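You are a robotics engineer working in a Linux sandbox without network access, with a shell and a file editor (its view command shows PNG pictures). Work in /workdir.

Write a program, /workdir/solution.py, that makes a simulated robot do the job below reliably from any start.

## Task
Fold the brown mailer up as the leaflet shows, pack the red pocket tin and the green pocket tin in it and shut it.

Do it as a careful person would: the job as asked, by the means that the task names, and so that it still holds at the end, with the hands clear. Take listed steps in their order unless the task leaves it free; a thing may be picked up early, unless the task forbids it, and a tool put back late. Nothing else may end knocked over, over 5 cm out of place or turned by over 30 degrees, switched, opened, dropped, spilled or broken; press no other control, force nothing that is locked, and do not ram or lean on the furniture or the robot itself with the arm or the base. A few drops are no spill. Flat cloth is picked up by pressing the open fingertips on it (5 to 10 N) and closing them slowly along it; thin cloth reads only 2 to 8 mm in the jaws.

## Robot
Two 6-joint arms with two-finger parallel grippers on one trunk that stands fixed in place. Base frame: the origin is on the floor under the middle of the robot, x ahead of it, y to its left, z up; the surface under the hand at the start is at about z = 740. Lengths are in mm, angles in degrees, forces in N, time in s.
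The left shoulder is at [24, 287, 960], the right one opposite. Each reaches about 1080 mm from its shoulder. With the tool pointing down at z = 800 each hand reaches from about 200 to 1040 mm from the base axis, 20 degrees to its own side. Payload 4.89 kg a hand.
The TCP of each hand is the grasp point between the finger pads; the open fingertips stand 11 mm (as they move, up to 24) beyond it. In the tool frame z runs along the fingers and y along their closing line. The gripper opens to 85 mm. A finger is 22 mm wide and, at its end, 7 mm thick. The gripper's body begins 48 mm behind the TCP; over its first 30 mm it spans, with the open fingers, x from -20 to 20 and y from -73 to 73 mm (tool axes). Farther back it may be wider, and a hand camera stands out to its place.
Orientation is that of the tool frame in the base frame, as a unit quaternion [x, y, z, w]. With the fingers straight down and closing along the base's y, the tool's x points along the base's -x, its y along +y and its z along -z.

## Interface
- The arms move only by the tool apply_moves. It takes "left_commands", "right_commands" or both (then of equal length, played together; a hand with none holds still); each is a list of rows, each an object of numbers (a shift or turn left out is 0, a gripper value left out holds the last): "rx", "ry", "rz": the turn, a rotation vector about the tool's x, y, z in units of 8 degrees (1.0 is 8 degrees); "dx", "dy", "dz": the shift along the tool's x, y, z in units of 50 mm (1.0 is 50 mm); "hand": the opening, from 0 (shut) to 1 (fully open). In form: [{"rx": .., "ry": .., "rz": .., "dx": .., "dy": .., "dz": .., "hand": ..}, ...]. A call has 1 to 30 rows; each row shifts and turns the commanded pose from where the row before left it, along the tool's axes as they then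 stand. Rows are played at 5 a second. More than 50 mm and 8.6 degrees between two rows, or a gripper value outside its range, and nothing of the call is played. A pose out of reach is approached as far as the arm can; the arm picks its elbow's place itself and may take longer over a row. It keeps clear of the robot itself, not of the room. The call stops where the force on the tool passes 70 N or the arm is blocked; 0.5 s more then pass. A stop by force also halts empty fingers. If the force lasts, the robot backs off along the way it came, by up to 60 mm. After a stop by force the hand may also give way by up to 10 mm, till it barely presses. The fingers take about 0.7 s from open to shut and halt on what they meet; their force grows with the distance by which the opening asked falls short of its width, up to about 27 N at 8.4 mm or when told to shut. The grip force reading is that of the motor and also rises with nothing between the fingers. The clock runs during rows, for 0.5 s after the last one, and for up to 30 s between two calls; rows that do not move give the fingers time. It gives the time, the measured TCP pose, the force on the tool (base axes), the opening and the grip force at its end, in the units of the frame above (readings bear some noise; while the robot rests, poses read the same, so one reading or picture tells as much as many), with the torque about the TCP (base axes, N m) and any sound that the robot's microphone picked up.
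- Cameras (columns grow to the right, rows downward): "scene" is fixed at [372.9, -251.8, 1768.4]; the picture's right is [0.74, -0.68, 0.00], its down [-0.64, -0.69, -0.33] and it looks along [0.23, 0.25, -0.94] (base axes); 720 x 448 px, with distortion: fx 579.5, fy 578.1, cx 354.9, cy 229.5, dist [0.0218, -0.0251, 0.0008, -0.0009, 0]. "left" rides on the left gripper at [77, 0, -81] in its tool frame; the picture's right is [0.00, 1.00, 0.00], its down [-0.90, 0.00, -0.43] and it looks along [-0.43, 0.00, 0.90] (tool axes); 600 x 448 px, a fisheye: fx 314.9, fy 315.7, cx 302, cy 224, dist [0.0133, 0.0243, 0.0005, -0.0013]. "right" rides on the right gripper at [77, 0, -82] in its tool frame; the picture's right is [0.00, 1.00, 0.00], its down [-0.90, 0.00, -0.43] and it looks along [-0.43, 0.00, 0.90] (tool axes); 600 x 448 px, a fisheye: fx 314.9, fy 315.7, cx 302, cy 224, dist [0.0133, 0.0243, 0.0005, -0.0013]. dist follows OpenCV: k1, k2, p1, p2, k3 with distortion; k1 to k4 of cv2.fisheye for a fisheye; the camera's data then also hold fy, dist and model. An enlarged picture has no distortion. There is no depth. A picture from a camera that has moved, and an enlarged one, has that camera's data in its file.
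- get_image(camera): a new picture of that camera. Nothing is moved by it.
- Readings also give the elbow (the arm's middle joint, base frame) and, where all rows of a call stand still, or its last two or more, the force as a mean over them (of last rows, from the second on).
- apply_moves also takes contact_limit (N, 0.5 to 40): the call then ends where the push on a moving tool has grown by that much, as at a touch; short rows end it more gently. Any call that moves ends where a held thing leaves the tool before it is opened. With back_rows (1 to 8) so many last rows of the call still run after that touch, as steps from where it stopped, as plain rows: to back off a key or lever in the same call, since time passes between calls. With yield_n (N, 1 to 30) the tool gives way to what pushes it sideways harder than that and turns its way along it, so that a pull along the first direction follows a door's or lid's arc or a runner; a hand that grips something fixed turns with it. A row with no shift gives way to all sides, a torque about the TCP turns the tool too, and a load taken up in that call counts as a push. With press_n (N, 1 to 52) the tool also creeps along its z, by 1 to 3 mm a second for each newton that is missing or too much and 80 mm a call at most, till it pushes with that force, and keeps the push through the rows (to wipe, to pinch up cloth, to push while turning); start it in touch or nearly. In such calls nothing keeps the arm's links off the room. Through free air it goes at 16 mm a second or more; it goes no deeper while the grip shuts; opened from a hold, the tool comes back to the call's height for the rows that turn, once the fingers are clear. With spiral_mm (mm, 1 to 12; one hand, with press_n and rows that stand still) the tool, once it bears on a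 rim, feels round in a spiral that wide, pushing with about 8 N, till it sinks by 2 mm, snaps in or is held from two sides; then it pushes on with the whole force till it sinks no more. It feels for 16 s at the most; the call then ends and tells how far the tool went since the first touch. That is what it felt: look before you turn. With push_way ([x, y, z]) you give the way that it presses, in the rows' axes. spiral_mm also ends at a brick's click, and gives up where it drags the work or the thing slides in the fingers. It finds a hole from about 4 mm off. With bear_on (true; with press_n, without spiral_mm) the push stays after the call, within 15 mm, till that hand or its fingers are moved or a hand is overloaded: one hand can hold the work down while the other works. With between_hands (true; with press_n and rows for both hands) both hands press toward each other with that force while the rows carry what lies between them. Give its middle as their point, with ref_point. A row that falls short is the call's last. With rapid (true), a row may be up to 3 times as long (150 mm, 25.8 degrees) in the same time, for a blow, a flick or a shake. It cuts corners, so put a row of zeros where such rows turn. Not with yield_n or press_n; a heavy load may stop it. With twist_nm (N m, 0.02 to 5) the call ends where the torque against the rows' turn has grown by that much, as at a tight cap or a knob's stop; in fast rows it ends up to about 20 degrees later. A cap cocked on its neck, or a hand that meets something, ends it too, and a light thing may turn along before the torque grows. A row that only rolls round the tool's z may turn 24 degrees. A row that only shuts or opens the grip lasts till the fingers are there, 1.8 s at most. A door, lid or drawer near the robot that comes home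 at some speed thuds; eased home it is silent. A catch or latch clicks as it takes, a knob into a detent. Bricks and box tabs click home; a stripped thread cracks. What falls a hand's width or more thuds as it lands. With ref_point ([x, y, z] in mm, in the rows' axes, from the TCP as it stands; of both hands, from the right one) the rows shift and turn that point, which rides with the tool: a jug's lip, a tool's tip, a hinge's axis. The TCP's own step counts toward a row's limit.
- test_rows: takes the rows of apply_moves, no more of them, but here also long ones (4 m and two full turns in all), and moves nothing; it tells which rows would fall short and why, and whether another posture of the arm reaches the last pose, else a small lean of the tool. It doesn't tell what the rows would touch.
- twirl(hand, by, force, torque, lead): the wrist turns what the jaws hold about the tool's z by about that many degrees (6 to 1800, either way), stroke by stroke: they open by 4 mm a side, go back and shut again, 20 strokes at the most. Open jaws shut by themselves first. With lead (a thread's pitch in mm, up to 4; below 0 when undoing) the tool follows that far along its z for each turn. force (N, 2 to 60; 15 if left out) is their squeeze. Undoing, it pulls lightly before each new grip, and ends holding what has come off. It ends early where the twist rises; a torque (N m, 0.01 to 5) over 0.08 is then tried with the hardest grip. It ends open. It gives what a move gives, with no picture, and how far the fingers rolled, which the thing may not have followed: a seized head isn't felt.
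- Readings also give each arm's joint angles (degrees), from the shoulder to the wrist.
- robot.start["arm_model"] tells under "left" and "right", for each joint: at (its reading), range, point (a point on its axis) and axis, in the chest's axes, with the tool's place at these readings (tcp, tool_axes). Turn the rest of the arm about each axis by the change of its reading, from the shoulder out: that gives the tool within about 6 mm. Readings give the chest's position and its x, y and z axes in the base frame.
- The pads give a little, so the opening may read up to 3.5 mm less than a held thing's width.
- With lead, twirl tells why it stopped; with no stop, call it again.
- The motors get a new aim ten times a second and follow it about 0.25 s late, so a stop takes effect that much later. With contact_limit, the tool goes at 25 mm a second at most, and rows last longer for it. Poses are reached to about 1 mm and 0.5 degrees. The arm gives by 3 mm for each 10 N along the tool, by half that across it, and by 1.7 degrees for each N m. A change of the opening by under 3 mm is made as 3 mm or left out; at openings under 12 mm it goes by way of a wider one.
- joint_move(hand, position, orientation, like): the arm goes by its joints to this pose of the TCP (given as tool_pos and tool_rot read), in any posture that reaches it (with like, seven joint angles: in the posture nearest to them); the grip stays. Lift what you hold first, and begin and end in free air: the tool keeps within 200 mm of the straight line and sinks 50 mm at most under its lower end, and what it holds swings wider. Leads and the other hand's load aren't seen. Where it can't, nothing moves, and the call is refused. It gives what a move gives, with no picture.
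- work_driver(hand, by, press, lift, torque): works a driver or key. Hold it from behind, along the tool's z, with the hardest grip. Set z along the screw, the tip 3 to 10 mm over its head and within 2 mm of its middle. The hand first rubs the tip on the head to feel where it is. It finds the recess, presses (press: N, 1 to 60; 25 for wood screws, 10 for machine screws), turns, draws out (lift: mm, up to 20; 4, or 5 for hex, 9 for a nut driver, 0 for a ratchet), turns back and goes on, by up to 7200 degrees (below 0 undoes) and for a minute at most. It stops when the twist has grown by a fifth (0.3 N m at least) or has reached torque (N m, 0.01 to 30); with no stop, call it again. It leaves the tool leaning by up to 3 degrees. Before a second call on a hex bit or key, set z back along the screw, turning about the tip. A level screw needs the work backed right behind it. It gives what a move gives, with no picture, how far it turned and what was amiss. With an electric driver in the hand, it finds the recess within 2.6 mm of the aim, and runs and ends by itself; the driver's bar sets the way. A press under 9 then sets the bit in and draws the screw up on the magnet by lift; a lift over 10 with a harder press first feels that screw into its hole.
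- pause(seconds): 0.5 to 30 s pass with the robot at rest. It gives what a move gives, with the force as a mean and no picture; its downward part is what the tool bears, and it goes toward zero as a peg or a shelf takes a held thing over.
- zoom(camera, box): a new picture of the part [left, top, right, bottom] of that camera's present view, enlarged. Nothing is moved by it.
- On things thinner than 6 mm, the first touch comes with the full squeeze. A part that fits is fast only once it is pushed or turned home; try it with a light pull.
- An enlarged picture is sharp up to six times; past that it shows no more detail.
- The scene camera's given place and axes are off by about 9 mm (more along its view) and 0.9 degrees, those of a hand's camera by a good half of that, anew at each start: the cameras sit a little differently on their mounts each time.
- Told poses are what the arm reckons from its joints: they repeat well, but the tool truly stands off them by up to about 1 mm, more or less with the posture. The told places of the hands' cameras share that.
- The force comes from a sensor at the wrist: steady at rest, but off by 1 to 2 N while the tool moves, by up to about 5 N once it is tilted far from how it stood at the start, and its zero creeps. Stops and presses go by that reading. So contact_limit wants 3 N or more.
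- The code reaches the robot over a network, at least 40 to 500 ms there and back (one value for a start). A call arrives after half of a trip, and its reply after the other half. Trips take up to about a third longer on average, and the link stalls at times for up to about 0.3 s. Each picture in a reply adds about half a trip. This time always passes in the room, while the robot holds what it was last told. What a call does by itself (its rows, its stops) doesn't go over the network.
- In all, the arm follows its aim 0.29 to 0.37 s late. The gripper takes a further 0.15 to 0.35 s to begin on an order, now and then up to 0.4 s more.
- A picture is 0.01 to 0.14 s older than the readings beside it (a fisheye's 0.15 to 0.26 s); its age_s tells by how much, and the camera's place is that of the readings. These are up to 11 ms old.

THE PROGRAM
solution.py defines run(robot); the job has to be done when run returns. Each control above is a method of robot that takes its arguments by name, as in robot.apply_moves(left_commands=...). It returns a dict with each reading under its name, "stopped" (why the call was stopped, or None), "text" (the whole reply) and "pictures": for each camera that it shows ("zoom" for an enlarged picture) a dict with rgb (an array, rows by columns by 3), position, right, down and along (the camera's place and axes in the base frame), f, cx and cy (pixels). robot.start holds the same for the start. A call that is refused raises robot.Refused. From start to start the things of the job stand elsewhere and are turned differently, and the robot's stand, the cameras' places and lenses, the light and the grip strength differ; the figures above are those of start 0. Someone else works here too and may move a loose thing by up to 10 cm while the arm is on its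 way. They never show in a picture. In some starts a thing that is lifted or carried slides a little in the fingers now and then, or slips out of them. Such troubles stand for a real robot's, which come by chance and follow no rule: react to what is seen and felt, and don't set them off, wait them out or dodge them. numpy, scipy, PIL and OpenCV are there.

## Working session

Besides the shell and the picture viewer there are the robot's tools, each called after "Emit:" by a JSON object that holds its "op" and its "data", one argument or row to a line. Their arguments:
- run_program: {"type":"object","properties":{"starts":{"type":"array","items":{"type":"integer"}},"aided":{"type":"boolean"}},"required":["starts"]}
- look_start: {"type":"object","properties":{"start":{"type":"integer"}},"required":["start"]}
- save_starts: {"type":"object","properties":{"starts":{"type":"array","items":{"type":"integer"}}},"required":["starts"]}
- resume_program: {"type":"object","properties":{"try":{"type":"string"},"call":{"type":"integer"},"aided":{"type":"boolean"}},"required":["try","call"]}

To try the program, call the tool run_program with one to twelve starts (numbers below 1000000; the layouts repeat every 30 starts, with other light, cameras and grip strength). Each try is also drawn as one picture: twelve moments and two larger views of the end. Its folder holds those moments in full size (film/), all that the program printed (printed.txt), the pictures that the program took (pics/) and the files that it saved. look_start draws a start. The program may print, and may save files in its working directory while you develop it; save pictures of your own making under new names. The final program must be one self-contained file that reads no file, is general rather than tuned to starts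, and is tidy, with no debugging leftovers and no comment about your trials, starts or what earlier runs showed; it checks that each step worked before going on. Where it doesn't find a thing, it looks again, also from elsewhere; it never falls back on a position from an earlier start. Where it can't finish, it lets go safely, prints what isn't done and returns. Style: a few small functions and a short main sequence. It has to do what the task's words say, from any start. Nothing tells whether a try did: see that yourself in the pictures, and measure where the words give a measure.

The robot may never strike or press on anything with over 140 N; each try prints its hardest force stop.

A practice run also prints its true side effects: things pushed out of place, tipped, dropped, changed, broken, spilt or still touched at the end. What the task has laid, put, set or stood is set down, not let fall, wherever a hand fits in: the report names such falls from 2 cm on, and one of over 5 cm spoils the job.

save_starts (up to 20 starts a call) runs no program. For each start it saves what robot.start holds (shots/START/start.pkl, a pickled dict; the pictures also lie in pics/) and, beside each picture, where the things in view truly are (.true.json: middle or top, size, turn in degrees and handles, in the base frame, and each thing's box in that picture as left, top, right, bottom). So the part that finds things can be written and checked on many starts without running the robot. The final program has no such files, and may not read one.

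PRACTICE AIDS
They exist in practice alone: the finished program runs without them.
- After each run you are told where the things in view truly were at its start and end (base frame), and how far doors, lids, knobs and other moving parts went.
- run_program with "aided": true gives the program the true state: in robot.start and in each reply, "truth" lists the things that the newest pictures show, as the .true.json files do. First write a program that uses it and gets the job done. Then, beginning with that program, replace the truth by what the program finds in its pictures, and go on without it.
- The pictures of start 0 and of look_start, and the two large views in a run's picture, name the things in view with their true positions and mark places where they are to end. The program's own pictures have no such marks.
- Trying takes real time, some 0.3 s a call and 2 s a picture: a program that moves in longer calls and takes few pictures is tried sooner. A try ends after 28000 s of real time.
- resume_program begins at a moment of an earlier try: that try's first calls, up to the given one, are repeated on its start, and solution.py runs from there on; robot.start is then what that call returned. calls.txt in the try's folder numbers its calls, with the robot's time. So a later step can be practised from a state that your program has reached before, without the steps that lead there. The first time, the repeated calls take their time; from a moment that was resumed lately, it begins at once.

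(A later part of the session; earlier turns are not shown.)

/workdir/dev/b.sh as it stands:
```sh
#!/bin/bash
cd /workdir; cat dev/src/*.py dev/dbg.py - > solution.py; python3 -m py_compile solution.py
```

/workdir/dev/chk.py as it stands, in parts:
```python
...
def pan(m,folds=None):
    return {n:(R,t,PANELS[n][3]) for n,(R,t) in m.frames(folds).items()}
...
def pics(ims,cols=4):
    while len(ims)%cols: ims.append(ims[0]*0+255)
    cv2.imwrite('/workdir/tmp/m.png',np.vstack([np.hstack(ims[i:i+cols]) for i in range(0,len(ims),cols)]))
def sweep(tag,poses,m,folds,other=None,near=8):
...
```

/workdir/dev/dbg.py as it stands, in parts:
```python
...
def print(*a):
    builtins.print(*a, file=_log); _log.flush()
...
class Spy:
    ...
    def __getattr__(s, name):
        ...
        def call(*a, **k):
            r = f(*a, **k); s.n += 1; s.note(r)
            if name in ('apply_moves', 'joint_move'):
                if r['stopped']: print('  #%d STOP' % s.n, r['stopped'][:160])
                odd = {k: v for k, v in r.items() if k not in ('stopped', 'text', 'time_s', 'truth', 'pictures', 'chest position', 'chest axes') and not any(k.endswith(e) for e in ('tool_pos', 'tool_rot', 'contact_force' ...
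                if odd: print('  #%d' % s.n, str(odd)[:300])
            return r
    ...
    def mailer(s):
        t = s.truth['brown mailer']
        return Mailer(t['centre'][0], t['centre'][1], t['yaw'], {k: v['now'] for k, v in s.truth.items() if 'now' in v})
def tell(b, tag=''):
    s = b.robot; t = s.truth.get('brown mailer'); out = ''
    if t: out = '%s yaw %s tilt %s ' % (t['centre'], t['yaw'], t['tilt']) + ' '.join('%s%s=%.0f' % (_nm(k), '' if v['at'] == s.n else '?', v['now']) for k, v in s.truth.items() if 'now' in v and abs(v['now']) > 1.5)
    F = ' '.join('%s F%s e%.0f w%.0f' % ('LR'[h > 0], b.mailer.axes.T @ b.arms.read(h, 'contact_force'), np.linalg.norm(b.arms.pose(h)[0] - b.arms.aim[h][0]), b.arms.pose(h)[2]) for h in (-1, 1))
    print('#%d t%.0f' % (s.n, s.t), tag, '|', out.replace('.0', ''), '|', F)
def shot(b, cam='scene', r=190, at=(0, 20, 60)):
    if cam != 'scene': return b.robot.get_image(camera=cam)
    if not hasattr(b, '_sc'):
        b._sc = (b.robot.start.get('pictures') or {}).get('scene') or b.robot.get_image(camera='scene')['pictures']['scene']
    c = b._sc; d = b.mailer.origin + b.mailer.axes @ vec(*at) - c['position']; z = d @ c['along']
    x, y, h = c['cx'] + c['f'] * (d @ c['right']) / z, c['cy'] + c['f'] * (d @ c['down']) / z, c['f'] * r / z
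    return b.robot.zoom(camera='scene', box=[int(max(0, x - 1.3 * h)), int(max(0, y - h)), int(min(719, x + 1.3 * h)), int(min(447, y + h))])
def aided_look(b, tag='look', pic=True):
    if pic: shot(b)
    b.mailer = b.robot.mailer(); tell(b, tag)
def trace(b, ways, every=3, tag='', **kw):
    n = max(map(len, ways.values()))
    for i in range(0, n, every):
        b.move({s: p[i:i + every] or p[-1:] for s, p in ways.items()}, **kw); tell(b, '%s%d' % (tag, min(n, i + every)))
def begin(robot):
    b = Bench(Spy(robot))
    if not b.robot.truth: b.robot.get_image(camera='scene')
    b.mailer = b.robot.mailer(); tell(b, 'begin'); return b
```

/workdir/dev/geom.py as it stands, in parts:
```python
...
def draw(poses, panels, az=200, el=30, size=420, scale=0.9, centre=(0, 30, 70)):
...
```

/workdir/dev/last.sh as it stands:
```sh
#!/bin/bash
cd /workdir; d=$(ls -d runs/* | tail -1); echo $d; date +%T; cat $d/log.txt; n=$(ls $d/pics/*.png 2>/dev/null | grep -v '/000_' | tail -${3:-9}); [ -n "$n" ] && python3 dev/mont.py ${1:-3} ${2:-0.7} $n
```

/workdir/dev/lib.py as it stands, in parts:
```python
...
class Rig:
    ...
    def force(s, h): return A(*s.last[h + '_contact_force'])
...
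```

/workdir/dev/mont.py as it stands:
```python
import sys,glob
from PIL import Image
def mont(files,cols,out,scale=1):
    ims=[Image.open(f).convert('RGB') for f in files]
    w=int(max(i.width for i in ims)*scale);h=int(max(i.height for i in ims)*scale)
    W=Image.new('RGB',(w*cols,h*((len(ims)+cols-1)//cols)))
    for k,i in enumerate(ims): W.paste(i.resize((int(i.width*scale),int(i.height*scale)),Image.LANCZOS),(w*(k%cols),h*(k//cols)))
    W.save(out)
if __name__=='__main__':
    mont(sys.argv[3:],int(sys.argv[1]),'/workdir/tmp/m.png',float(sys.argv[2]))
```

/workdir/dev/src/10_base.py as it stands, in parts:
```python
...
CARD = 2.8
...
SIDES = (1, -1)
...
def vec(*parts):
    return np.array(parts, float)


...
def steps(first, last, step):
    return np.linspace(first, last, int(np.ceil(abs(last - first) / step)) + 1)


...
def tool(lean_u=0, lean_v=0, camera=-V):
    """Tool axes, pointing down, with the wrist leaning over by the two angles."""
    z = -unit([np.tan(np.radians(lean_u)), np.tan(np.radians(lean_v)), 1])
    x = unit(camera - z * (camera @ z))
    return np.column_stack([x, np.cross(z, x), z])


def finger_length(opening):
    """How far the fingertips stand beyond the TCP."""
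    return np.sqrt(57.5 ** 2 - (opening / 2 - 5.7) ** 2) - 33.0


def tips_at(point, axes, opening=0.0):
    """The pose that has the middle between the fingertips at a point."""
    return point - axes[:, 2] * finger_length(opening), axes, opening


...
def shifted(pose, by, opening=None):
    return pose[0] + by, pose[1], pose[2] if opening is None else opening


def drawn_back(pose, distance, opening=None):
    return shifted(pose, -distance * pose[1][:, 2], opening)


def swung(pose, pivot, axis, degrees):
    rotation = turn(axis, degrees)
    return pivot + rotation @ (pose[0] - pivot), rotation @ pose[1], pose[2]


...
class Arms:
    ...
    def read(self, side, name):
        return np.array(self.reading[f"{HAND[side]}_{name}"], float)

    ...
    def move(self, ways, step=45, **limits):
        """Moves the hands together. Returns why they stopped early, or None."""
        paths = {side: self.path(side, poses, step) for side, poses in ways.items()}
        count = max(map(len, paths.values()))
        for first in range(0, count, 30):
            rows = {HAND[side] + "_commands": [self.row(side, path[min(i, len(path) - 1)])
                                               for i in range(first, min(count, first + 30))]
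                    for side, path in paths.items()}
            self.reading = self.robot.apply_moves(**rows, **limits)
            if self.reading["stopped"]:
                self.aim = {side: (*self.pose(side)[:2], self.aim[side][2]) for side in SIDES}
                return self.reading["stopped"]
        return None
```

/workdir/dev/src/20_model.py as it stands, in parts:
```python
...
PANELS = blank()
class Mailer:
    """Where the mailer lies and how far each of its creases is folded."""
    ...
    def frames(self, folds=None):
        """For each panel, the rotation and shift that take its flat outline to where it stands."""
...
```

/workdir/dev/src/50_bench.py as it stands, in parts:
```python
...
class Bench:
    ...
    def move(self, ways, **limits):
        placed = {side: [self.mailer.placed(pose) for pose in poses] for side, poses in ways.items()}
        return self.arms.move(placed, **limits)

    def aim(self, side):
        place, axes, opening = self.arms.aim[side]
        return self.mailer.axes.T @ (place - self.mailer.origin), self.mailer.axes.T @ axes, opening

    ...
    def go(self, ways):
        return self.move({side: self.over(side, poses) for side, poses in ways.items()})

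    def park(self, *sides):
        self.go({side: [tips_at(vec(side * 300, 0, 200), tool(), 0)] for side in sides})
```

```bash
cd /workdir/dev
python3 - <<'E'
import re
p='src/10_base.py'; s=open(p).read()
s=s.replace('''            if self.reading["stopped"]:
                self.aim = {side: (*self.pose(side)[:2], self.aim[side][2]) for side in SIDES}
                return self.reading["stopped"]
''','''            why = self.reading["stopped"] or next((key for key in self.reading if "out of reach" in key), None)
            if why:
                self.aim = {side: (*self.pose(side)[:2], self.aim[side][2]) for side in SIDES}
                return why
''')
open(p,'w').write(s)
p='dbg.py'; s=open(p).read()
s=s.replace("'joint angles', 'elbow'))}","'joint angles', 'elbow', 'z of'))}")
open(p,'w').write(s)
E
cat > src/40_paths.py <<'E'

# ---------------------------------------------------------------- paths, in the mailer's axes

# Points on the edges of the shut fingers, in the tool's axes, from the middle of their tips.
FINGERS = np.array([(x * wide, y * thick, -up) for x in (1, -1) for y in (1, 0, -1)
                    for wide, thick, low in ((11, 4.4, 0), (11, 7, 3.5), (7.5, 12, 6.3))
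                    for up in np.arange(low, 42)])


def against(mailer, name, u, v, folds, axes, fingers=FINGERS):
    """The pose in which the shut fingers touch a panel's outer face, their tips over the point (u, v)."""
    frame, shift = mailer.frames(folds)[name]
    points, outline = vec(u, v, 0) + fingers @ axes.T @ frame, PANELS[name][3]
    over = np.all((points[:, :2] >= outline.min(0)) & (points[:, :2] <= outline.max(0)), axis=1)
    return tips_at(shift + frame @ vec(u, v, -CARD / 2 - points[over, 2].max()), axes)


def pressing(u, v, axes, depth=10):
    """Holds the card down: the arm gives like a spring, so the depth sets the force."""
    return tips_at(vec(u, v, CARD / 2 - depth - (FINGERS @ axes[2]).min()), axes)


def pinch_pose(mailer, side, opening=0.0):
    """Takes the front wall from above, near one end."""
    pose = tips_at(vec(side * 42, -51.5, 36), tool(side * 25, 0, side * U))
    return shifted(swung(pose, vec(0, -51.5, 0), U, 90 - mailer.folds["front"]), 0, opening)


def front_wall_path(mailer, first, last):
    """The right hand takes the front wall's edge on its flank, then pushes it over with the tips."""
    return [against(mailer, "front", 25, np.interp(fold, (0, 60, 120), (-118, -105, -97)), {"front": fold}, tool(0, -30))
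            for fold in steps(first, last, 7)]


def back_wall_path(mailer, first, last):
    """The right hand swings the lid up by the tuck flap, then slides down to push on the back wall itself."""
    def on(name, u, v, fold):
        axes = tool(np.interp(fold, (60, 120), (60, 35)), np.interp(fold, (70, 120), (0, 22)), W)
        return against(mailer, name, u, v, {"back": fold, "lid": min(5, fold / 3)}, axes)

    path = [on("tuck", 60, 234, fold) for fold in steps(first, min(last, 122), 5)]
    if last > 122:
        path += [on("lid", u, v, 122) for u, v in zip(np.linspace(50, 15, 5), np.linspace(205, 122, 5))]
        path += [on("back", 10, 100, fold) for fold in steps(122, last, 6)]
    return path


def ear_path(mailer, name, first, last):
    end = -1 if name[0] == "front ear" else 1
    axes = tool(name[1] * 40, -5 - 5 * end)
    return [against(mailer, name, name[1] * 121, end * 76, {name: fold}, axes) for fold in steps(first, last, 12)]


def side_raise_path(mailer, side, first):
    """Takes the side flap's end on the fingers' back and stands it up against the walls."""
    return [against(mailer, ("inner", side), side * np.interp(fold, (0, 90), (212, 202)), -15,
                    {("outer", side): fold, ("top", side): fold / 12, ("inner", side): fold / 12},
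                    tool(side * np.interp(fold, (30, 90), (45, 15)), -8))
            for fold in steps(first, 90, 7)]


def side_roll_path(mailer, side):
    """One finger rolls the inner wall over and down; the other comes down outside to back the outer wall."""
    axes, opening = tool(0, -8), 46
    inner_finger = FINGERS[side * (FINGERS @ axes[0]) <= 0]
    path = [against(mailer, ("inner", side), side * np.interp(fold, (15, 90), (202, 197)), -15,
                    {("outer", side): 90, ("top", side): fold / 2, ("inner", side): fold / 2}, axes, inner_finger)
            for fold in steps(15, 90, 12)]
    tips = [pose[0] + axes[:, 2] * finger_length(0) for pose in path] + [vec(side * 46, -12, w) for w in steps(58, 26, 8)]
    path = [tips_at(point + U * side * opening / 2, axes, opening) for point in tips]
    return path + [tips_at(vec(side * min(85, 92 - gap / 2), -12, 26), axes, gap) for gap in [*steps(opening, 14, 3.3), 0]]

E
cat > /tmp/t.py <<'E'
exec(open('/workdir/dev/chk.py').read())
m=Mailer(0,0,0)
h=pressing(-45,22,tool(-15,10),0)
sweep('front',front_wall_path(m,-3,160),m,[{'front':f} for f in steps(-3,160,7)],h)
m=Mailer(0,0,0,{'front':80})
h=pressing(-40,20,tool(-15,-15),0)
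sweep('lift',back_wall_path(m,10,85),m,[{'back':f,'lid':min(5,f/3)} for f in steps(10,85,5)],h)
h=pressing(-146,20,tool(-25,0,-U),0)
P=back_wall_path(m,35,155)
F=[{'back':f,'lid':5 if f<140 else 5-(f-140)*1.8} for f in [*steps(35,122,5),*[122]*5,*steps(122,155,6)]]
sweep('back',P,m,F,h)
ims=[geom.draw([h,P[-5]],pan(m,F[-5]),az=120)]
m=Mailer(0,0,0,{'front':82,'back':82})
h=pressing(-30,-10,tool(-20,-8),0)
for n in (('front ear',1),('back ear',1)):
    sweep(n,ear_path(m,n,-10,150),m,[{n:f} for f in steps(-10,150,12)],h); m.folds[n]=88
m.folds['front ear',-1]=m.folds['back ear',-1]=88
sweep('hold',[h],m,[{}])
m.folds['front']=m.folds['back']=88
h=pinch_pose(m,-1,3)
sweep('raise',side_raise_path(m,1,12),m,[{('outer',1):f,('top',1):f/12,('inner',1):f/12} for f in steps(12,90,7)],h)
P=side_roll_path(m,1); ps=[*steps(15,90,12),100,110,120,128,135,*np.linspace(135,175,11),180]
F=[{('outer',1):90,('top',1):f/2,('inner',1):f/2} for f in ps]
print(len(P),len(F)); sweep('roll',P[:-1],m,F,h)
ims+=[geom.draw([h,P[i]],pan(m,F[i]),az=180,el=5,centre=(30,0,90),scale=1.2) for i in (0,7,12)]
pics(ims)
E
python3 /tmp/t.py
```

```text
front n=25 pad/table:-26.9@0 fol/table:-19.7@0 pad/front:-0.0@8 fol/front:3.3@4 link/table:3.8@0 Hpad/front:4.9@24 | hands 19
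lift n=16 fol/tuck:-0.0@5 pad/tuck:0.4@0 link/wingR:6.8@0 | hands 112
back n=31 fol/tuck:-0.4@16 pad/tuck:-0.0@18 fol/lid:-0.0@21 pad/back:-0.0@26 Hpad/topL:0.0@0 fol/back:0.0@24 pad/lid:0.5@23 Hpad/outerL:2.0@0 Hpad/innerL:2.1@0 Hpad/back earL:3.6@30 Hfol/topL:7.2@0 Hfol/innerL:7.7@0 | hands 134
('front ear', 1) n=15 fol/front earR:-0.0@6 pad/front earR:-0.0@4 | hands 68
('back ear', 1) n=15 link/wingR:-1.4@0 blk/wingR:-1.1@14 fol/back earR:-0.0@6 pad/back earR:-0.0@4 | hands 68
hold n=1 link/front earL:-1.3@0 pad/base:-0.0@0 pad/table:2.8@0 fol/base:3.7@0 fol/table:6.5@0 
raise n=13 fol/innerR:-0.0@8 Hfol/front:0.1@0 Hpad/front:0.1@0 Hlin/front:2.3@0 fol/table:2.6@0 pad/innerR:2.7@12 pad/table:3.3@0 Hlin/front earL:7.7@0 | hands 100
25 25
roll n=24 pad/innerR:-1.4@9 fol/innerR:-0.8@23 Hfol/front:0.1@0 Hpad/front:0.1@0 Hlin/front:2.3@0 pad/outerR:2.3@8 fol/outerR:2.3@9 fol/topR:2.8@8 pad/topR:2.8@8 link/innerR:3.6@23 link/outerR:3.9@23 pad/front earR:3.9@12 fol/front earR:3.9@11 link/topR:5.0@23 link/front earR:7.2@23 pad/back earR:7.4@12 Hlin/front earL:7.7@0 | hands 40
```

View /workdir/tmp/m.png

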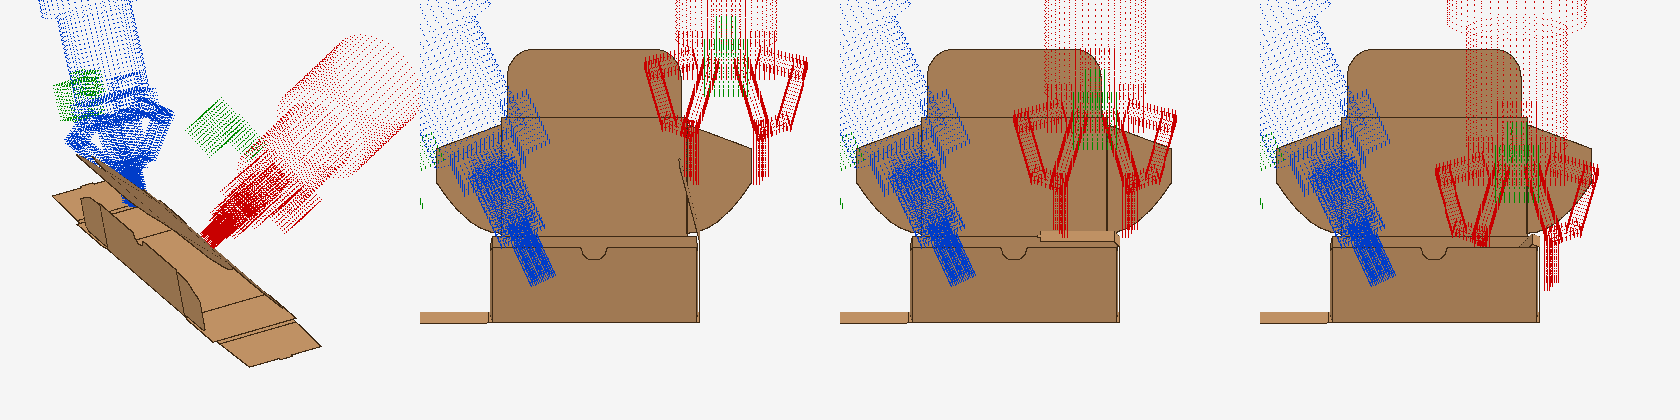

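```bash
cd /workdir; sed -i 's/axes = tool(name\[1\] \* 40, -5 - 5 \* end)/axes = tool(name[1] * 55, -8)/' dev/src/40_paths.py
cat > /tmp/t.py <<'E'
exec(open('/workdir/dev/chk.py').read())
for back in (78,90):
  m=Mailer(0,0,0,{'front':82,'back':back}); m.folds['front ear',-1]=m.folds['back ear',-1]=88
  h=pressing(-15,-10,tool(-15,-8),0)
  for n in (('front ear',1),('back ear',1)):
    sweep(n,ear_path(m,n,-10,150),m,[{n:f} for f in steps(-10,150,12)],h); m.folds[n]=88
E
python3 /tmp/t.py
cat > dev/steps1.py <<'E'
def s_front(b, peak=160):
    m = b.mailer
    P = front_wall_path(m, -3, peak)
    b.go({-1: [pressing(-45, 22, tool(-15, 10))], 1: [shifted(P[0], vec(0, -30, -5))]})
    b.move({1: P[:6]}); tell(b, 'front 30'); b.move({1: P[6:-3]}); tell(b, 'front'); b.move({1: P[-3:]}); tell(b, 'peak')
    back = front_wall_path(m, peak, 66)
    b.move({1: back + [shifted(back[-1], vec(0, -20, 20))]}); tell(b, 'rest')
    b.park(1, -1); aided_look(b, pic=False)
def s_back1(b, dv=60):
    m = b.mailer; g = pinch_pose(m, -1)
    b.go({-1: [drawn_back(g, 50, 30), shifted(g, 0, 30), g]})
    g = shifted(g, vec(0, dv, 1)); b.move({-1: [g]}, step=20); aided_look(b, 'moved', False); m = b.mailer
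    g = b.aim(-1)
    P = back_wall_path(m, 7.5, 85)
    b.move({-1: [swung(g, vec(-131, 0, 0), V, -14)], 1: b.over(1, [shifted(P[0], 40 * U)])})
    b.move({1: [P[0]]}, step=20); tell(b, 'under')
    b.move({-1: [g]}); tell(b, 'down')
    b.move({-1: [shifted(g, 0, 30), drawn_back(g, 50, 30)]}); shot(b); tell(b, 'free')
    b.go({-1: [pressing(-40, 20, tool(-15, -15))]}); tell(b, 'held')
    trace(b, {1: P}, 6, 'lift')
    back = back_wall_path(m, 25, 85)[::-1]
    b.move({1: back + [shifted(back[-1], 70 * U)]}); tell(b, 'rest')
    b.park(1, -1); aided_look(b)
def s_back2(b, peak=160):
    m = b.mailer; P = back_wall_path(m, m.folds['back'] - 8, peak)
    b.go({-1: [pressing(-150, 20, tool(-25, 0, -U))], 1: [shifted(P[0], 40 * U)]}); tell(b, 'held')
    trace(b, {1: P}, 5, 'back'); shot(b)
    back = back_wall_path(m, 60, peak)[::-1]
    b.move({1: back + [shifted(back[-1], 70 * U)]}); tell(b, 'rest')
    b.park(1, -1); aided_look(b)
def s_ears(b, side, peak=150):
    m = b.mailer
    b.go({-side: [pressing(-side * 15, -10, tool(-side * 15, -8))]})
    for name in (('front ear', side), ('back ear', side)):
        P = ear_path(m, name, -15, peak)
        b.go({side: [shifted(P[0], side * 40 * U)] + P[:8]}); tell(b, 'ear')
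        b.move({side: P[8:]}); tell(b, 'peak')
        back = ear_path(m, name, peak, 75)
        b.move({side: back + [drawn_back(back[-1], 80)]}); tell(b, 'rest')
    b.park(1, -1); aided_look(b)
def s_side(b, side):
    m = b.mailer; g = pinch_pose(m, -side)
    b.go({-side: [drawn_back(g, 50, 30), shifted(g, 0, 30), g]})
    g = swung(g, vec(0, -51.5, 0), U, m.folds['front'] - 89); b.move({-side: [g]}); aided_look(b, 'pinched', False); m = b.mailer
    g = b.aim(-side)
    P = side_raise_path(m, side, 15)
    b.move({-side: [swung(g, vec(-side * 88, 0, 0), V, -side * 9)], side: b.over(side, [shifted(P[0], side * 40 * U)])})
    b.move({side: [P[0]]}, step=20); tell(b, 'under')
    b.move({-side: [shifted(g, -3 * W)]}); tell(b, 'down')
    trace(b, {side: P}, 4, 'raise'); shot(b)
    P = side_roll_path(m, side)
    trace(b, {side: P}, 4, 'roll'); shot(b)
    b.move({side: [shifted(P[-1], 0, 40), drawn_back(P[-1], 70, 40)]}); tell(b, 'off')
    b.move({-side: [shifted(g, 0, 30), drawn_back(g, 50, 30)]})
    b.park(1, -1); aided_look(b)
E
cat dev/steps1.py - <<'E' | dev/b.sh
def run(robot):
    b = begin(robot); b.park(1, -1)
    s_front(b); s_back1(b); s_back2(b)
E
```

```text
('front ear', 1) n=15 Hlin/front earL:-0.3@0 pad/front earR:-0.0@7 fol/front earR:0.9@8 link/front earR:7.2@14 | hands 56
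('back ear', 1) n=15 pad/back earR:-0.4@9 Hlin/front earL:-0.3@0 fol/back earR:0.6@9 blk/wingR:6.9@14 | hands 63
('front ear', 1) n=15 Hlin/front earL:-0.3@0 pad/front earR:-0.0@7 fol/front earR:0.9@8 link/front earR:7.2@14 | hands 56
('back ear', 1) n=15 Hlin/front earL:-0.3@0 pad/back earR:-0.0@10 fol/back earR:0.9@9 body/wingR:6.6@14 | hands 63
```

Emit:
{"op": "run_program", "data": {
  "starts": [9],
  "aided": true
}}

```text
start 9: the program ran to its end; ended at 97 s after 33 calls; force stops 0; side effects: none; picture: runs/016_start9/film.png
truly, at the start (base frame, mm): brown mailer middle [554.0, -14.0, 741.0], turned -87.0 degrees; red pocket tin middle [617.0, 267.0, 749.0], turned 150.0 degrees; brown mailer inside top [558.0, -14.0, 743.0], turned -87.0 degrees; green pocket tin middle [742.0, -205.0, 749.0], turned -35.0 degrees; brown mailer right inner wall middle [562.0, -203.0, 741.0], turned to -0.0 degrees (shut 90.0, open 0.0); brown mailer right wall top middle [561.0, -169.0, 741.0], turned to -0.0 degrees (shut 90.0, open 0.0); brown mailer right outer wall middle [559.0, -134.0, 741.0], turned to -0.0 degrees (shut 90.0, open 0.0); brown mailer right front ear middle [477.0, -125.0, 741.0], turned to -0.0 degrees (shut 90.0, open 0.0); brown mailer left inner wall middle [546.0, 174.0, 741.0], turned to -0.0 degrees (shut 90.0, open 0.0); brown mailer left wall top middle [547.0, 140.0, 741.0], turned to -0.0 degrees (shut 90.0, open 0.0); brown mailer left back ear middle [631.0, 97.0, 741.0], turned to 0.0 degrees (shut 90.0, open 0.0); brown mailer right back ear middle [640.0, -118.0, 741.0], turned to 0.0 degrees (shut 90.0, open 0.0); brown mailer left lid wing middle [714.0, 93.0, 741.0], turned to 0.0 degrees (shut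 90.0, open 0.0); brown mailer left outer wall middle [549.0, 106.0, 741.0], turned to -0.0 degrees (shut 90.0, open 0.0); brown mailer front wall middle [472.0, -18.0, 741.0], turned to -0.0 degrees (shut 90.0, open 0.0); brown mailer right lid wing middle [723.0, -107.0, 741.0], turned to 0.0 degrees (shut 90.0, open 0.0)
truly, at the end (base frame, mm): brown mailer middle [615.0, -8.0, 741.0], turned -86.0 degrees; red pocket tin middle [617.0, 267.0, 749.0], turned 150.0 degrees; brown mailer inside top [619.0, -7.0, 743.0], turned -86.0 degrees; green pocket tin middle [742.0, -205.0, 749.0], turned -35.0 degrees; brown mailer right lid wing middle [691.0, -102.0, 853.0], turned to 6.7 degrees (shut 90.0, open 0.0); brown mailer left lid wing middle [678.0, 97.0, 853.0], turned to 0.9 degrees (shut 90.0, open 0.0); brown mailer left inner wall middle [602.0, 181.0, 742.0], turned to 0.3 degrees (shut 90.0, open 0.0); brown mailer right inner wall middle [629.0, -196.0, 742.0], turned to -0.0 degrees (shut 90.0, open 0.0); brown mailer left wall top middle [604.0, 147.0, 742.0], turned to -0.3 degrees (shut 90.0, open 0.0); brown mailer right wall top middle [627.0, -162.0, 742.0], turned to 0.0 degrees (shut 90.0, open 0.0); brown mailer left back ear middle [667.0, 104.0, 771.0], turned to -5.8 degrees (shut 90.0, open 0.0); brown mailer right back ear middle [682.0, -111.0, 771.0], turned to -5.8 degrees (shut 90.0, open 0.0); brown mailer left front ear middle [546.0, 95.0, 770.0], turned to -11.3 degrees (shut 90.0, open 0.0); brown mailer right front ear middle [561.0, -119.0, 770.0], turned to -11.3 degrees (shut 90.0, open 0.0); brown mailer left outer wall middle [607.0, 112.0, 742.0], turned to 0.0 degrees (shut 90.0, open 0.0); brown mailer right outer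 wall middle [624.0, -127.0, 742.0], turned to 0.0 degrees (shut 90.0, open 0.0)
truly, parts that move: brown mailer right inner wall turns from 90 (shut) to 0 (open) degrees: -0 at the start, -0.1 to -0 on the way, -0 at the end; brown mailer right wall top turns from 90 (shut) to 0 (open) degrees: -0 at the start, -0.1 to -0 on the way, 0 at the end; brown mailer right outer wall turns from 90 (shut) to 0 (open) degrees: -0 at the start, -0 to 0.6 on the way, 0 at the end; brown mailer right front ear turns from 90 (shut) to 0 (open) degrees: -0 at the start, -24.4 to -0 on the way, -11.3 at the end; brown mailer left inner wall turns from 90 (shut) to 0 (open) degrees: -0 at the start, -0 to 2.6 on the way, 0.3 at the end; brown mailer left wall top turns from 90 (shut) to 0 (open) degrees: -0 at the start, -0.3 to 3.1 on the way, -0.3 at the end; brown mailer left back ear turns from 90 (shut) to 0 (open) degrees: 0 at the start, -13.4 to 1 on the way, -5.8 at the end; brown mailer right back ear turns from 90 (shut) to 0 (open) degrees: 0 at the start, -13.4 to 0.1 on the way, -5.8 at the end
```

```bash
cd /workdir; dev/last.sh 4 0.65
```

```text
runs/016_start9
00:01:52
#0 t0 begin | [554, -14, 741] yaw -87 tilt 0  | L F[0. 0. 0.] e0 w85 R F[0. 0. 0.] e0 w85
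#3 t9 front 30 | [557, -15, 744] yaw -87 tilt 3 front=20 back=3 | L F[-3.3 -3.2 22.7] e9 w0 R F[ 3.4 -4.6 -2.8] e2 w0
#4 t13 front | [558, -15, 741] yaw -86 tilt 0 front=135 | L F[-2.  -2.2 20.6] e8 w0 R F[ 0.2 -2.5  2.5] e2 w0
#5 t15 peak | [558, -15, 741] yaw -86 tilt 0 FEr=-24 front=146 FEl=-24 | L F[-1.9 -1.2 20. ] e8 w0 R F[ 2.  -7.7 13.4] e7 w0
#6 t19 rest | [558, -15, 741] yaw -86 tilt 0 FEr=-11 front=79 FEl=-11 | L F[-2.4 -1.5 20.1] e8 w0 R F[ 0.8  1.2 -1.2] e0 w0
#7 t23 look | [558, -15, 741] yaw -86 tilt 0 FEr=-11 front?=79 FEl=-11 | L F[ 1.1 -0.1 -0.3] e1 w0 R F[-0.1  0.   0.2] e1 w0
#9 t31 moved | [617, -11, 743] yaw -86 tilt 1 FEr=-11 front=78 FEl=-11 | L F[ 0.7 -2.5 -1.9] e1 w3 R F[-0.  -0.1  0. ] e1 w0
#11 t37 under | [617, -7, 773] yaw -86 tilt 14 FEr=-11 innL=3 topL=3 outL=6 front=78 FEl=-11 | L F[ 0.8 -2.3 -1.9] e1 w3 R F[2.7 0.6 3.3] e1 w0
#12 t39 down | [617, -10, 755] yaw -86 tilt 14 FEr=-11 front=93 winR=4 FEl=-11 | L F[ 0.5 -1.7 -1.3] e1 w3 R F[1.9 1.8 2.7] e1 w0
#14 t41 free | [617, -10, 755] yaw -86 tilt 14 FEr=-11 front=79 winR=3 FEl=-11 | L F[ 1.8 -1.3 -1.6] e0 w30 R F[2.3 1.6 3. ] e1 w0
#15 t46 held | [618, -9, 741] yaw -85 tilt 0 FEr?=-11 front=78 winR=23 FEl=-11 back=11 lid=7 | L F[ 0.9 -1.1 16.6] e8 w0 R F[1.7 2.8 2.8] e1 w0
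#16 t48 lift6 | [618, -9, 741] yaw -85 tilt 0 FEr?=-11 front=78 winR=7 FEl=-11 back=28 lid=11 | L F[-0.8 -1.7 17.5] e8 w0 R F[ 1.8  1.9 -1.7] e1 w0
#17 t51 lift12 | [618, -9, 741] yaw -85 tilt 0 FEr?=-11 front=78 winR=7 FEl=-11 back=58 lid=10 | L F[-0.7 -1.3 17.2] e8 w0 R F[ 1.   1.6 -1.4] e1 w0
#18 t53 lift17 | [618, -9, 741] yaw -85 tilt 0 FEr?=-11 front=78 winR=7 FEl=-11 back=82 lid=10 | L F[-0.8 -1.8 17.7] e8 w0 R F[ 0.6  1.7 -0.4] e1 w0
#19 t58 rest | [618, -9, 741] yaw -85 tilt 0 FEr?=-11 front=78 winR=7 FEl=-11 back=36 | L F[-0.5 -1.7 18.2] e8 w0 R F[ 0.5  0.8 -0.1] e2 w0
#21 t63 look | [618, -9, 741] yaw -85 tilt 0 FEr=-11 front?=78 winR=7 FEl=-11 back?=36 | L F[0.5 1.1 0.4] e0 w0 R F[0.  0.3 0.3] e1 w0
#22 t68 held | [618, -9, 742] yaw -85 tilt 0 FEr?=-11 front=78 winR=7 FEl=-11 back=35 | L F[ 3.6 -5.4 21.9] e9 w0 R F[ 0.3  1.1 -0.4] e2 w0
#23 t70 back5 | [618, -9, 743] yaw -85 tilt 1 FEr?=-11 front=78 winR=7 FEl=-11 back=50 lid=2 | L F[ 2.5 -7.8 22.8] e9 w0 R F[ 0.6  1.6 -0.8] e1 w0
#24 t72 back10 | [618, -9, 746] yaw -85 tilt 2 FEr?=-11 front=78 winR=7 FEl=-11 back=72 lid=5 | L F[ 2.8 -7.5 22.4] e9 w0 R F[ 0.4  1.9 -0.9] e1 w0
#25 t74 back15 | [618, -9, 745] yaw -85 tilt 2 FEr?=-11 outL=2 front=78 winR=7 FEl=-11 back=96 lid=7 | L F[ 3.4 -6.9 22.2] e9 w0 R F[ 0.6  1.8 -0.2] e2 w0
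#26 t76 back20 | [618, -9, 742] yaw -85 tilt 0 FEr=-11 front=78 winR=7 FEl=-11 back=120 lid=7 | L F[ 3.  -7.3 22.2] e9 w0 R F[0.4 1.1 0.3] e2 w0
#27 t79 back25 | [618, -9, 742] yaw -85 tilt 0 FEr?=-11 front=78 winR=7 FEl=-11 back=122 lid=2 | L F[ 3.7 -7.4 23.1] e9 w0 R F[0.9 1.2 1.3] e1 w0
#28 t81 back30 | [617, -9, 742] yaw -86 tilt 0 FEr?=-11 BEl=-2 BEr=-2 front=78 winR=7 FEl=-11 back=137 | L F[ 2.6 -6.9 22.6] e9 w0 R F[-1.1  4.3  5.1] e4 w0
#29 t83 back33 | [616, -9, 741] yaw -86 tilt 0 FEr?=-11 BEl=-9 BEr=-9 front=78 winR=7 FEl=-11 back=142 | L F[ 2.9 -6.9 22.3] e9 w0 R F[-2.3 10.5 17.9] e11 w0
#31 t90 rest | [615, -8, 742] yaw -86 tilt 0 FEr?=-11 BEl=-6 BEr=-6 front=78 winR=7 FEl=-11 back=80 | L F[ 2.6 -5.5 22.6] e9 w0 R F[ 0.1  1.  -0.4] e1 w0
#33 t96 look | [615, -8, 741] yaw -86 tilt 0 FEr=-11 BEl=-6 BEr=-6 front?=78 winR=7 FEl=-11 back?=80 | L F[1.3 1.2 0.8] e1 w0 R F[ 0.2 -0.  -0.1] e1 w0
```

View /workdir/tmp/m.png

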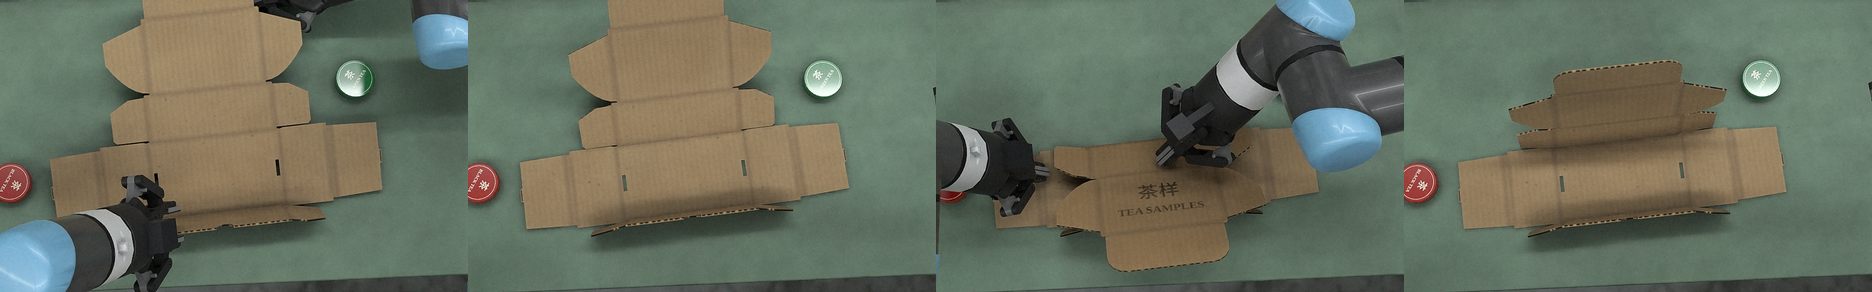

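```bash
cd /workdir; cat dev/steps1.py - <<'E' | dev/b.sh
def run(robot):
    b = begin(robot); b.mailer.folds.update(front=78, back=80)
    b.robot.truth.setdefault('front', dict(now=78, at=-1)); b.robot.truth.setdefault('back', dict(now=80, at=-1))
    s_ears(b, 1); s_ears(b, -1); s_side(b, 1)
E
```

```text
(no output)
```

Emit:
{"op": "resume_program", "data": {
  "try": "016_start9",
  "call": 33,
  "aided": true
}}

```text
start 9: the program ran to its end; ended at 210 s after 40 calls; force stops 0; side effects: none; picture: runs/017_start9/film.png
truly, at the start (base frame, mm): brown mailer middle [554.0, -14.0, 741.0], turned -87.0 degrees; red pocket tin middle [617.0, 267.0, 749.0], turned 150.0 degrees; brown mailer inside top [558.0, -14.0, 743.0], turned -87.0 degrees; green pocket tin middle [742.0, -205.0, 749.0], turned -35.0 degrees; brown mailer right inner wall middle [562.0, -203.0, 741.0], turned to -0.0 degrees (shut 90.0, open 0.0); brown mailer right wall top middle [561.0, -169.0, 741.0], turned to -0.0 degrees (shut 90.0, open 0.0); brown mailer right outer wall middle [559.0, -134.0, 741.0], turned to -0.0 degrees (shut 90.0, open 0.0); brown mailer right front ear middle [477.0, -125.0, 741.0], turned to -0.0 degrees (shut 90.0, open 0.0); brown mailer left inner wall middle [546.0, 174.0, 741.0], turned to -0.0 degrees (shut 90.0, open 0.0); brown mailer left wall top middle [547.0, 140.0, 741.0], turned to -0.0 degrees (shut 90.0, open 0.0); brown mailer left back ear middle [631.0, 97.0, 741.0], turned to 0.0 degrees (shut 90.0, open 0.0); brown mailer right back ear middle [640.0, -118.0, 741.0], turned to 0.0 degrees (shut 90.0, open 0.0); brown mailer left lid wing middle [714.0, 93.0, 741.0], turned to 0.0 degrees (shut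 90.0, open 0.0); brown mailer left outer wall middle [549.0, 106.0, 741.0], turned to -0.0 degrees (shut 90.0, open 0.0); brown mailer front wall middle [472.0, -18.0, 741.0], turned to -0.0 degrees (shut 90.0, open 0.0); brown mailer right lid wing middle [723.0, -107.0, 741.0], turned to 0.0 degrees (shut 90.0, open 0.0)
truly, at the end (base frame, mm): brown mailer middle [617.0, -8.0, 741.0], turned -86.0 degrees; red pocket tin middle [617.0, 267.0, 749.0], turned 150.0 degrees; brown mailer inside top [621.0, -7.0, 743.0], turned -86.0 degrees; green pocket tin middle [742.0, -205.0, 749.0], turned -35.0 degrees; brown mailer right wall top middle [626.0, -136.0, 794.0], turned to 38.7 degrees (shut 90.0, open 0.0); brown mailer left inner wall middle [603.0, 181.0, 743.0], turned to 0.3 degrees (shut 90.0, open 0.0); brown mailer right lid wing middle [718.0, -100.0, 846.0], turned to 6.7 degrees (shut 90.0, open 0.0); brown mailer right inner wall middle [624.0, -108.0, 810.0], turned to 65.3 degrees (shut 90.0, open 0.0); brown mailer left lid wing middle [706.0, 99.0, 845.0], turned to 0.9 degrees (shut 90.0, open 0.0); brown mailer left wall top middle [606.0, 147.0, 742.0], turned to 0.8 degrees (shut 90.0, open 0.0); brown mailer right outer wall middle [625.0, -116.0, 766.0], turned to 50.6 degrees (shut 90.0, open 0.0); brown mailer right back ear middle [667.0, -95.0, 778.0], turned to 74.5 degrees (shut 90.0, open 0.0); brown mailer left back ear middle [654.0, 85.0, 778.0], turned to 77.9 degrees (shut 90.0, open 0.0); brown mailer right front ear middle [588.0, -100.0, 775.0], turned to 77.7 degrees (shut 90.0, open 0.0); brown mailer left front ear middle [575.0, 79.0, 775.0], turned to 78.0 degrees (shut 90.0, open 0.0); brown mailer left outer wall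 middle [608.0, 112.0, 742.0], turned to 0.7 degrees (shut 90.0, open 0.0)
truly, parts that move: brown mailer right inner wall turns from 90 (shut) to 0 (open) degrees: -0 at the start, -0.1 to 118.4 on the way, 65.3 at the end; brown mailer right wall top turns from 90 (shut) to 0 (open) degrees: -0 at the start, -0.1 to 71.7 on the way, 38.7 at the end; brown mailer right outer wall turns from 90 (shut) to 0 (open) degrees: -0 at the start, -0 to 90.4 on the way, 50.6 at the end; brown mailer right front ear turns from 90 (shut) to 0 (open) degrees: -0 at the start, -24.4 to 147.2 on the way, 77.7 at the end; brown mailer left inner wall turns from 90 (shut) to 0 (open) degrees: -0 at the start, -0 to 2.6 on the way, 0.3 at the end; brown mailer left wall top turns from 90 (shut) to 0 (open) degrees: -0 at the start, -0.3 to 3.1 on the way, 0.8 at the end; brown mailer left back ear turns from 90 (shut) to 0 (open) degrees: 0 at the start, -13.4 to 148.1 on the way, 77.9 at the end; brown mailer right back ear turns from 90 (shut) to 0 (open) degrees: 0 at the start, -13.4 to 141.4 on the way, 74.5 at the end
```

```bash
cd /workdir; dev/last.sh 3 0.9 6
```

```text
runs/017_start9
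00:07:28
#0 t97 begin | [615, -8, 741] yaw -86 tilt 0 winR=7 BEl=-6 BEr=-6 FEl=-11 FEr=-11 | L F[1.1 0.8 1.1] e0 w0 R F[0.1 0.3 0. ] e0 w0
#2 t107 ear | [616, -8, 741] yaw -86 tilt 0 winR=7 BEl=-6 BEr=-6 FEl=-11 FEr=64 front=83 back=79 | L F[-1.1 -4.8 21.6] e9 w0 R F[ 1.7 -0.1 -0.8] e1 w0
#3 t109 peak | [616, -8, 741] yaw -86 tilt 0 winR=7 BEl=-6 BEr=-6 FEl=-11 FEr=147 front=72 back=79 | L F[-1.3 -4.9 21.4] e9 w0 R F[1.6 1.6 0.1] e1 w0
#4 t112 rest | [616, -8, 741] yaw -86 tilt 0 winR=7 BEl=-6 BEr?=-6 FEl=-11 FEr=77 front=70 back=79 | L F[-0.3 -5.1 21.6] e9 w0 R F[ 0.9  1.1 -0.2] e1 w0
#5 t118 ear | [616, -8, 741] yaw -86 tilt 0 winR=7 BEl=-6 BEr=65 FEl=-11 FEr=77 front=70 back=90 | L F[-1.7 -5.3 22.1] e9 w0 R F[1.8 1.8 0. ] e1 w0
#6 t121 peak | [616, -8, 741] yaw -86 tilt 0 winR=7 BEl=-6 BEr=141 FEl=-11 FEr=77 front=70 back=73 | L F[-1.6 -5.2 22.2] e9 w0 R F[ 1.6  0.4 -0.2] e1 w0
#7 t125 rest | [616, -8, 741] yaw -86 tilt 0 winR=7 BEl=-6 BEr=74 FEl=-11 FEr=77 front=70 back=72 | L F[-1.5 -5.3 21.5] e9 w0 R F[ 0.6  0.8 -0.6] e1 w0
#10 t130 look | [616, -8, 741] yaw -86 tilt 0 winR=7 BEl=-6 BEr=74 FEl=-11 FEr=77 front?=70 back?=72 | L F[ 0.6 -0.2  1.1] e1 w0 R F[ 0.1  0.2 -0.1] e0 w0
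#12 t141 ear | [616, -8, 741] yaw -86 tilt 0 winR?=7 BEl=-6 BEr=74 FEl=63 FEr=77 front=81 back=72 | L F[ 0.7 -3.7 -2.1] e1 w0 R F[ 1.5 -4.7 22.2] e9 w0
#13 t144 peak | [616, -8, 741] yaw -86 tilt 0 winR?=7 BEl=-6 BEr=74 FEl=149 FEr=77 front=71 back=72 | L F[ 0.4 -3.4 -1.3] e1 w0 R F[ 1.6 -4.9 22.4] e9 w0
#14 t148 rest | [616, -8, 741] yaw -86 tilt 0 winR?=7 BEl=-6 BEr=74 FEl=78 FEr=77 front=68 back=72 | L F[ 1.2 -2.5 -2.3] e1 w0 R F[ 2.  -4.5 22.6] e9 w0
#15 t153 ear | [616, -8, 741] yaw -86 tilt 0 winR?=7 BEl=62 BEr=74 FEl=78 FEr=77 front=68 back=84 | L F[ 0.5 -1.9 -2.6] e2 w0 R F[ 1.6 -4.4 22.2] e9 w0
#16 t155 peak | [616, -8, 741] yaw -86 tilt 0 winR?=7 BEl=148 BEr=74 FEl=78 FEr=77 front=68 back=69 | L F[ 0.5 -3.3 -1.4] e2 w0 R F[ 1.6 -4.1 22.4] e9 w0
#17 t158 rest | [616, -8, 741] yaw -86 tilt 0 winR?=7 BEl=78 BEr=74 FEl=78 FEr=77 front=68 back=66 | L F[ 1.7 -3.4 -2. ] e1 w0 R F[ 2.9 -3.8 21.4] e9 w0
#19 t163 look | [616, -8, 741] yaw -86 tilt 0 winR=7 BEl=78 BEr=74 FEl=78 FEr=77 front?=68 back?=66 | L F[1.1 0.7 0.5] e2 w0 R F[ 0.3 -0.1  0.3] e1 w0
#21 t172 pinched | [617, -7, 742] yaw -86 tilt 0 winR?=7 BEl=78 BEr=74 FEl=78 FEr=77 front=88 back=67 | L F[ 1.  -2.  -0.6] e1 w3 R F[0.2 0.1 0. ] e1 w0
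#23 t177 under | [617, -6, 756] yaw -86 tilt 9 winR?=7 BEl=78 BEr=74 FEl=78 FEr=77 outL=8 front=89 back=67 | L F[ 2.1 -1.7 -1.8] e1 w3 R F[ 1.1  0.9 -0.3] e1 w0
#24 t179 down | [617, -7, 742] yaw -86 tilt 0 winR?=7 innR=5 topR=5 BEl=78 BEr=74 FEl=78 FEr=77 outR=10 front=89 back=67 | L F[-1.2 -2.5  4.4] e2 w3 R F[ 1.5  0.8 -0.3] e1 w0
#25 t181 raise4 | [618, -7, 742] yaw -86 tilt 0 winR?=7 innR=12 topR=13 BEl=78 BEr=74 FEl=78 FEr=78 outR=25 front=88 back=67 | L F[ 0.4 -3.   4.4] e2 w3 R F[ 1.8  0.6 -1.1] e1 w0
#26 t182 raise8 | [618, -7, 742] yaw -86 tilt 0 winR=7 innR=9 topR=10 BEl=78 BEr=74 FEl=78 FEr=86 outR=58 front=88 back=67 | L F[1.4 0.2 3.7] e2 w3 R F[ 1.5  0.7 -0.4] e1 w0
#27 t184 raise12 | [618, -7, 742] yaw -86 tilt 0 winR=7 innR=7 topR=8 BEl=78 BEr=89 FEl=78 FEr=89 outR=89 front=88 back=67 | L F[1.6 0.3 3.8] e2 w3 R F[1.5 0.3 0.3] e2 w0
#29 t187 roll4 | [618, -7, 742] yaw -86 tilt 0 winR=7 innR=14 topR=30 BEl=78 BEr=90 FEl=78 FEr=90 outR=90 front=89 back=67 | L F[ 0.9 -0.6  4.4] e2 w3 R F[ 2.5 -0.5  1. ] e2 w46
#30 t189 roll8 | [618, -7, 741] yaw -86 tilt 0 winR=7 innR=34 topR=54 BEl=78 BEr=90 FEl=78 FEr=90 outR=90 front=89 back=67 | L F[ 1.6 -0.5  4.3] e2 w3 R F[ 1.6 -0.1  2.1] e1 w46
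#31 t191 roll12 | [617, -7, 742] yaw -86 tilt 0 winR=7 innR=62 topR=72 BEl=78 BEr=88 FEl=78 FEr=89 outR=88 front=89 back=67 | L F[ 0.1 -0.9  1.4] e1 w3 R F[-0.1 -0.2  1.8] e2 w46
#32 t194 roll16 | [617, -8, 742] yaw -86 tilt 0 winR=7 innR=73 topR=71 BEl=78 BEr=88 FEl=78 FEr=89 outR=88 front=89 back=67 | L F[ 2.4 -1.7  4.9] e1 w3 R F[-1.   0.2  0.2] e2 w40
#33 t195 roll20 | [617, -8, 742] yaw -86 tilt 0 winR=7 innR=90 topR=69 BEl=78 BEr=89 FEl=78 FEr=89 outR=89 front=89 back=67 | L F[ 1.7 -1.5  5. ] e1 w3 R F[-1.3 -0.5  1.1] e1 w25
#34 t197 roll24 | [617, -8, 742] yaw -86 tilt 0 winR=7 innR=108 topR=67 BEl=78 BEr=90 FEl=78 FEr=89 outR=90 front=89 back=67 | L F[ 4.3 -1.8  5.3] e2 w3 R F[-3.2  0.1 -0.1] e1 w13
#35 t199 roll25 | [617, -8, 742] yaw -86 tilt 0 winR=7 innR=117 topR=62 BEl=78 BEr=90 FEl=78 FEr=90 outR=90 front=89 back=66 | L F[ 3.6 -1.4  4.5] e1 w3 R F[-0.3 -0.4  0. ] e2 w9
#37 t202 off | [617, -8, 742] yaw -86 tilt 0 winR=7 innR=65 topR=39 BEl=78 BEr=74 FEl=78 FEr=85 outR=51 front=89 back=66 | L F[ 2.5 -1.5  4.4] e1 w3 R F[ 0.7 -0.  -0.8] e2 w40
#40 t209 look | [617, -8, 741] yaw -86 tilt 0 winR=7 innR=65 topR=39 BEl=78 BEr=74 FEl=78 FEr=78 outR=51 front?=79 back?=66 | L F[ 0.6  0.4 -0.3] e1 w0 R F[ 0.4 -0.3  0.3] e1 w0
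```

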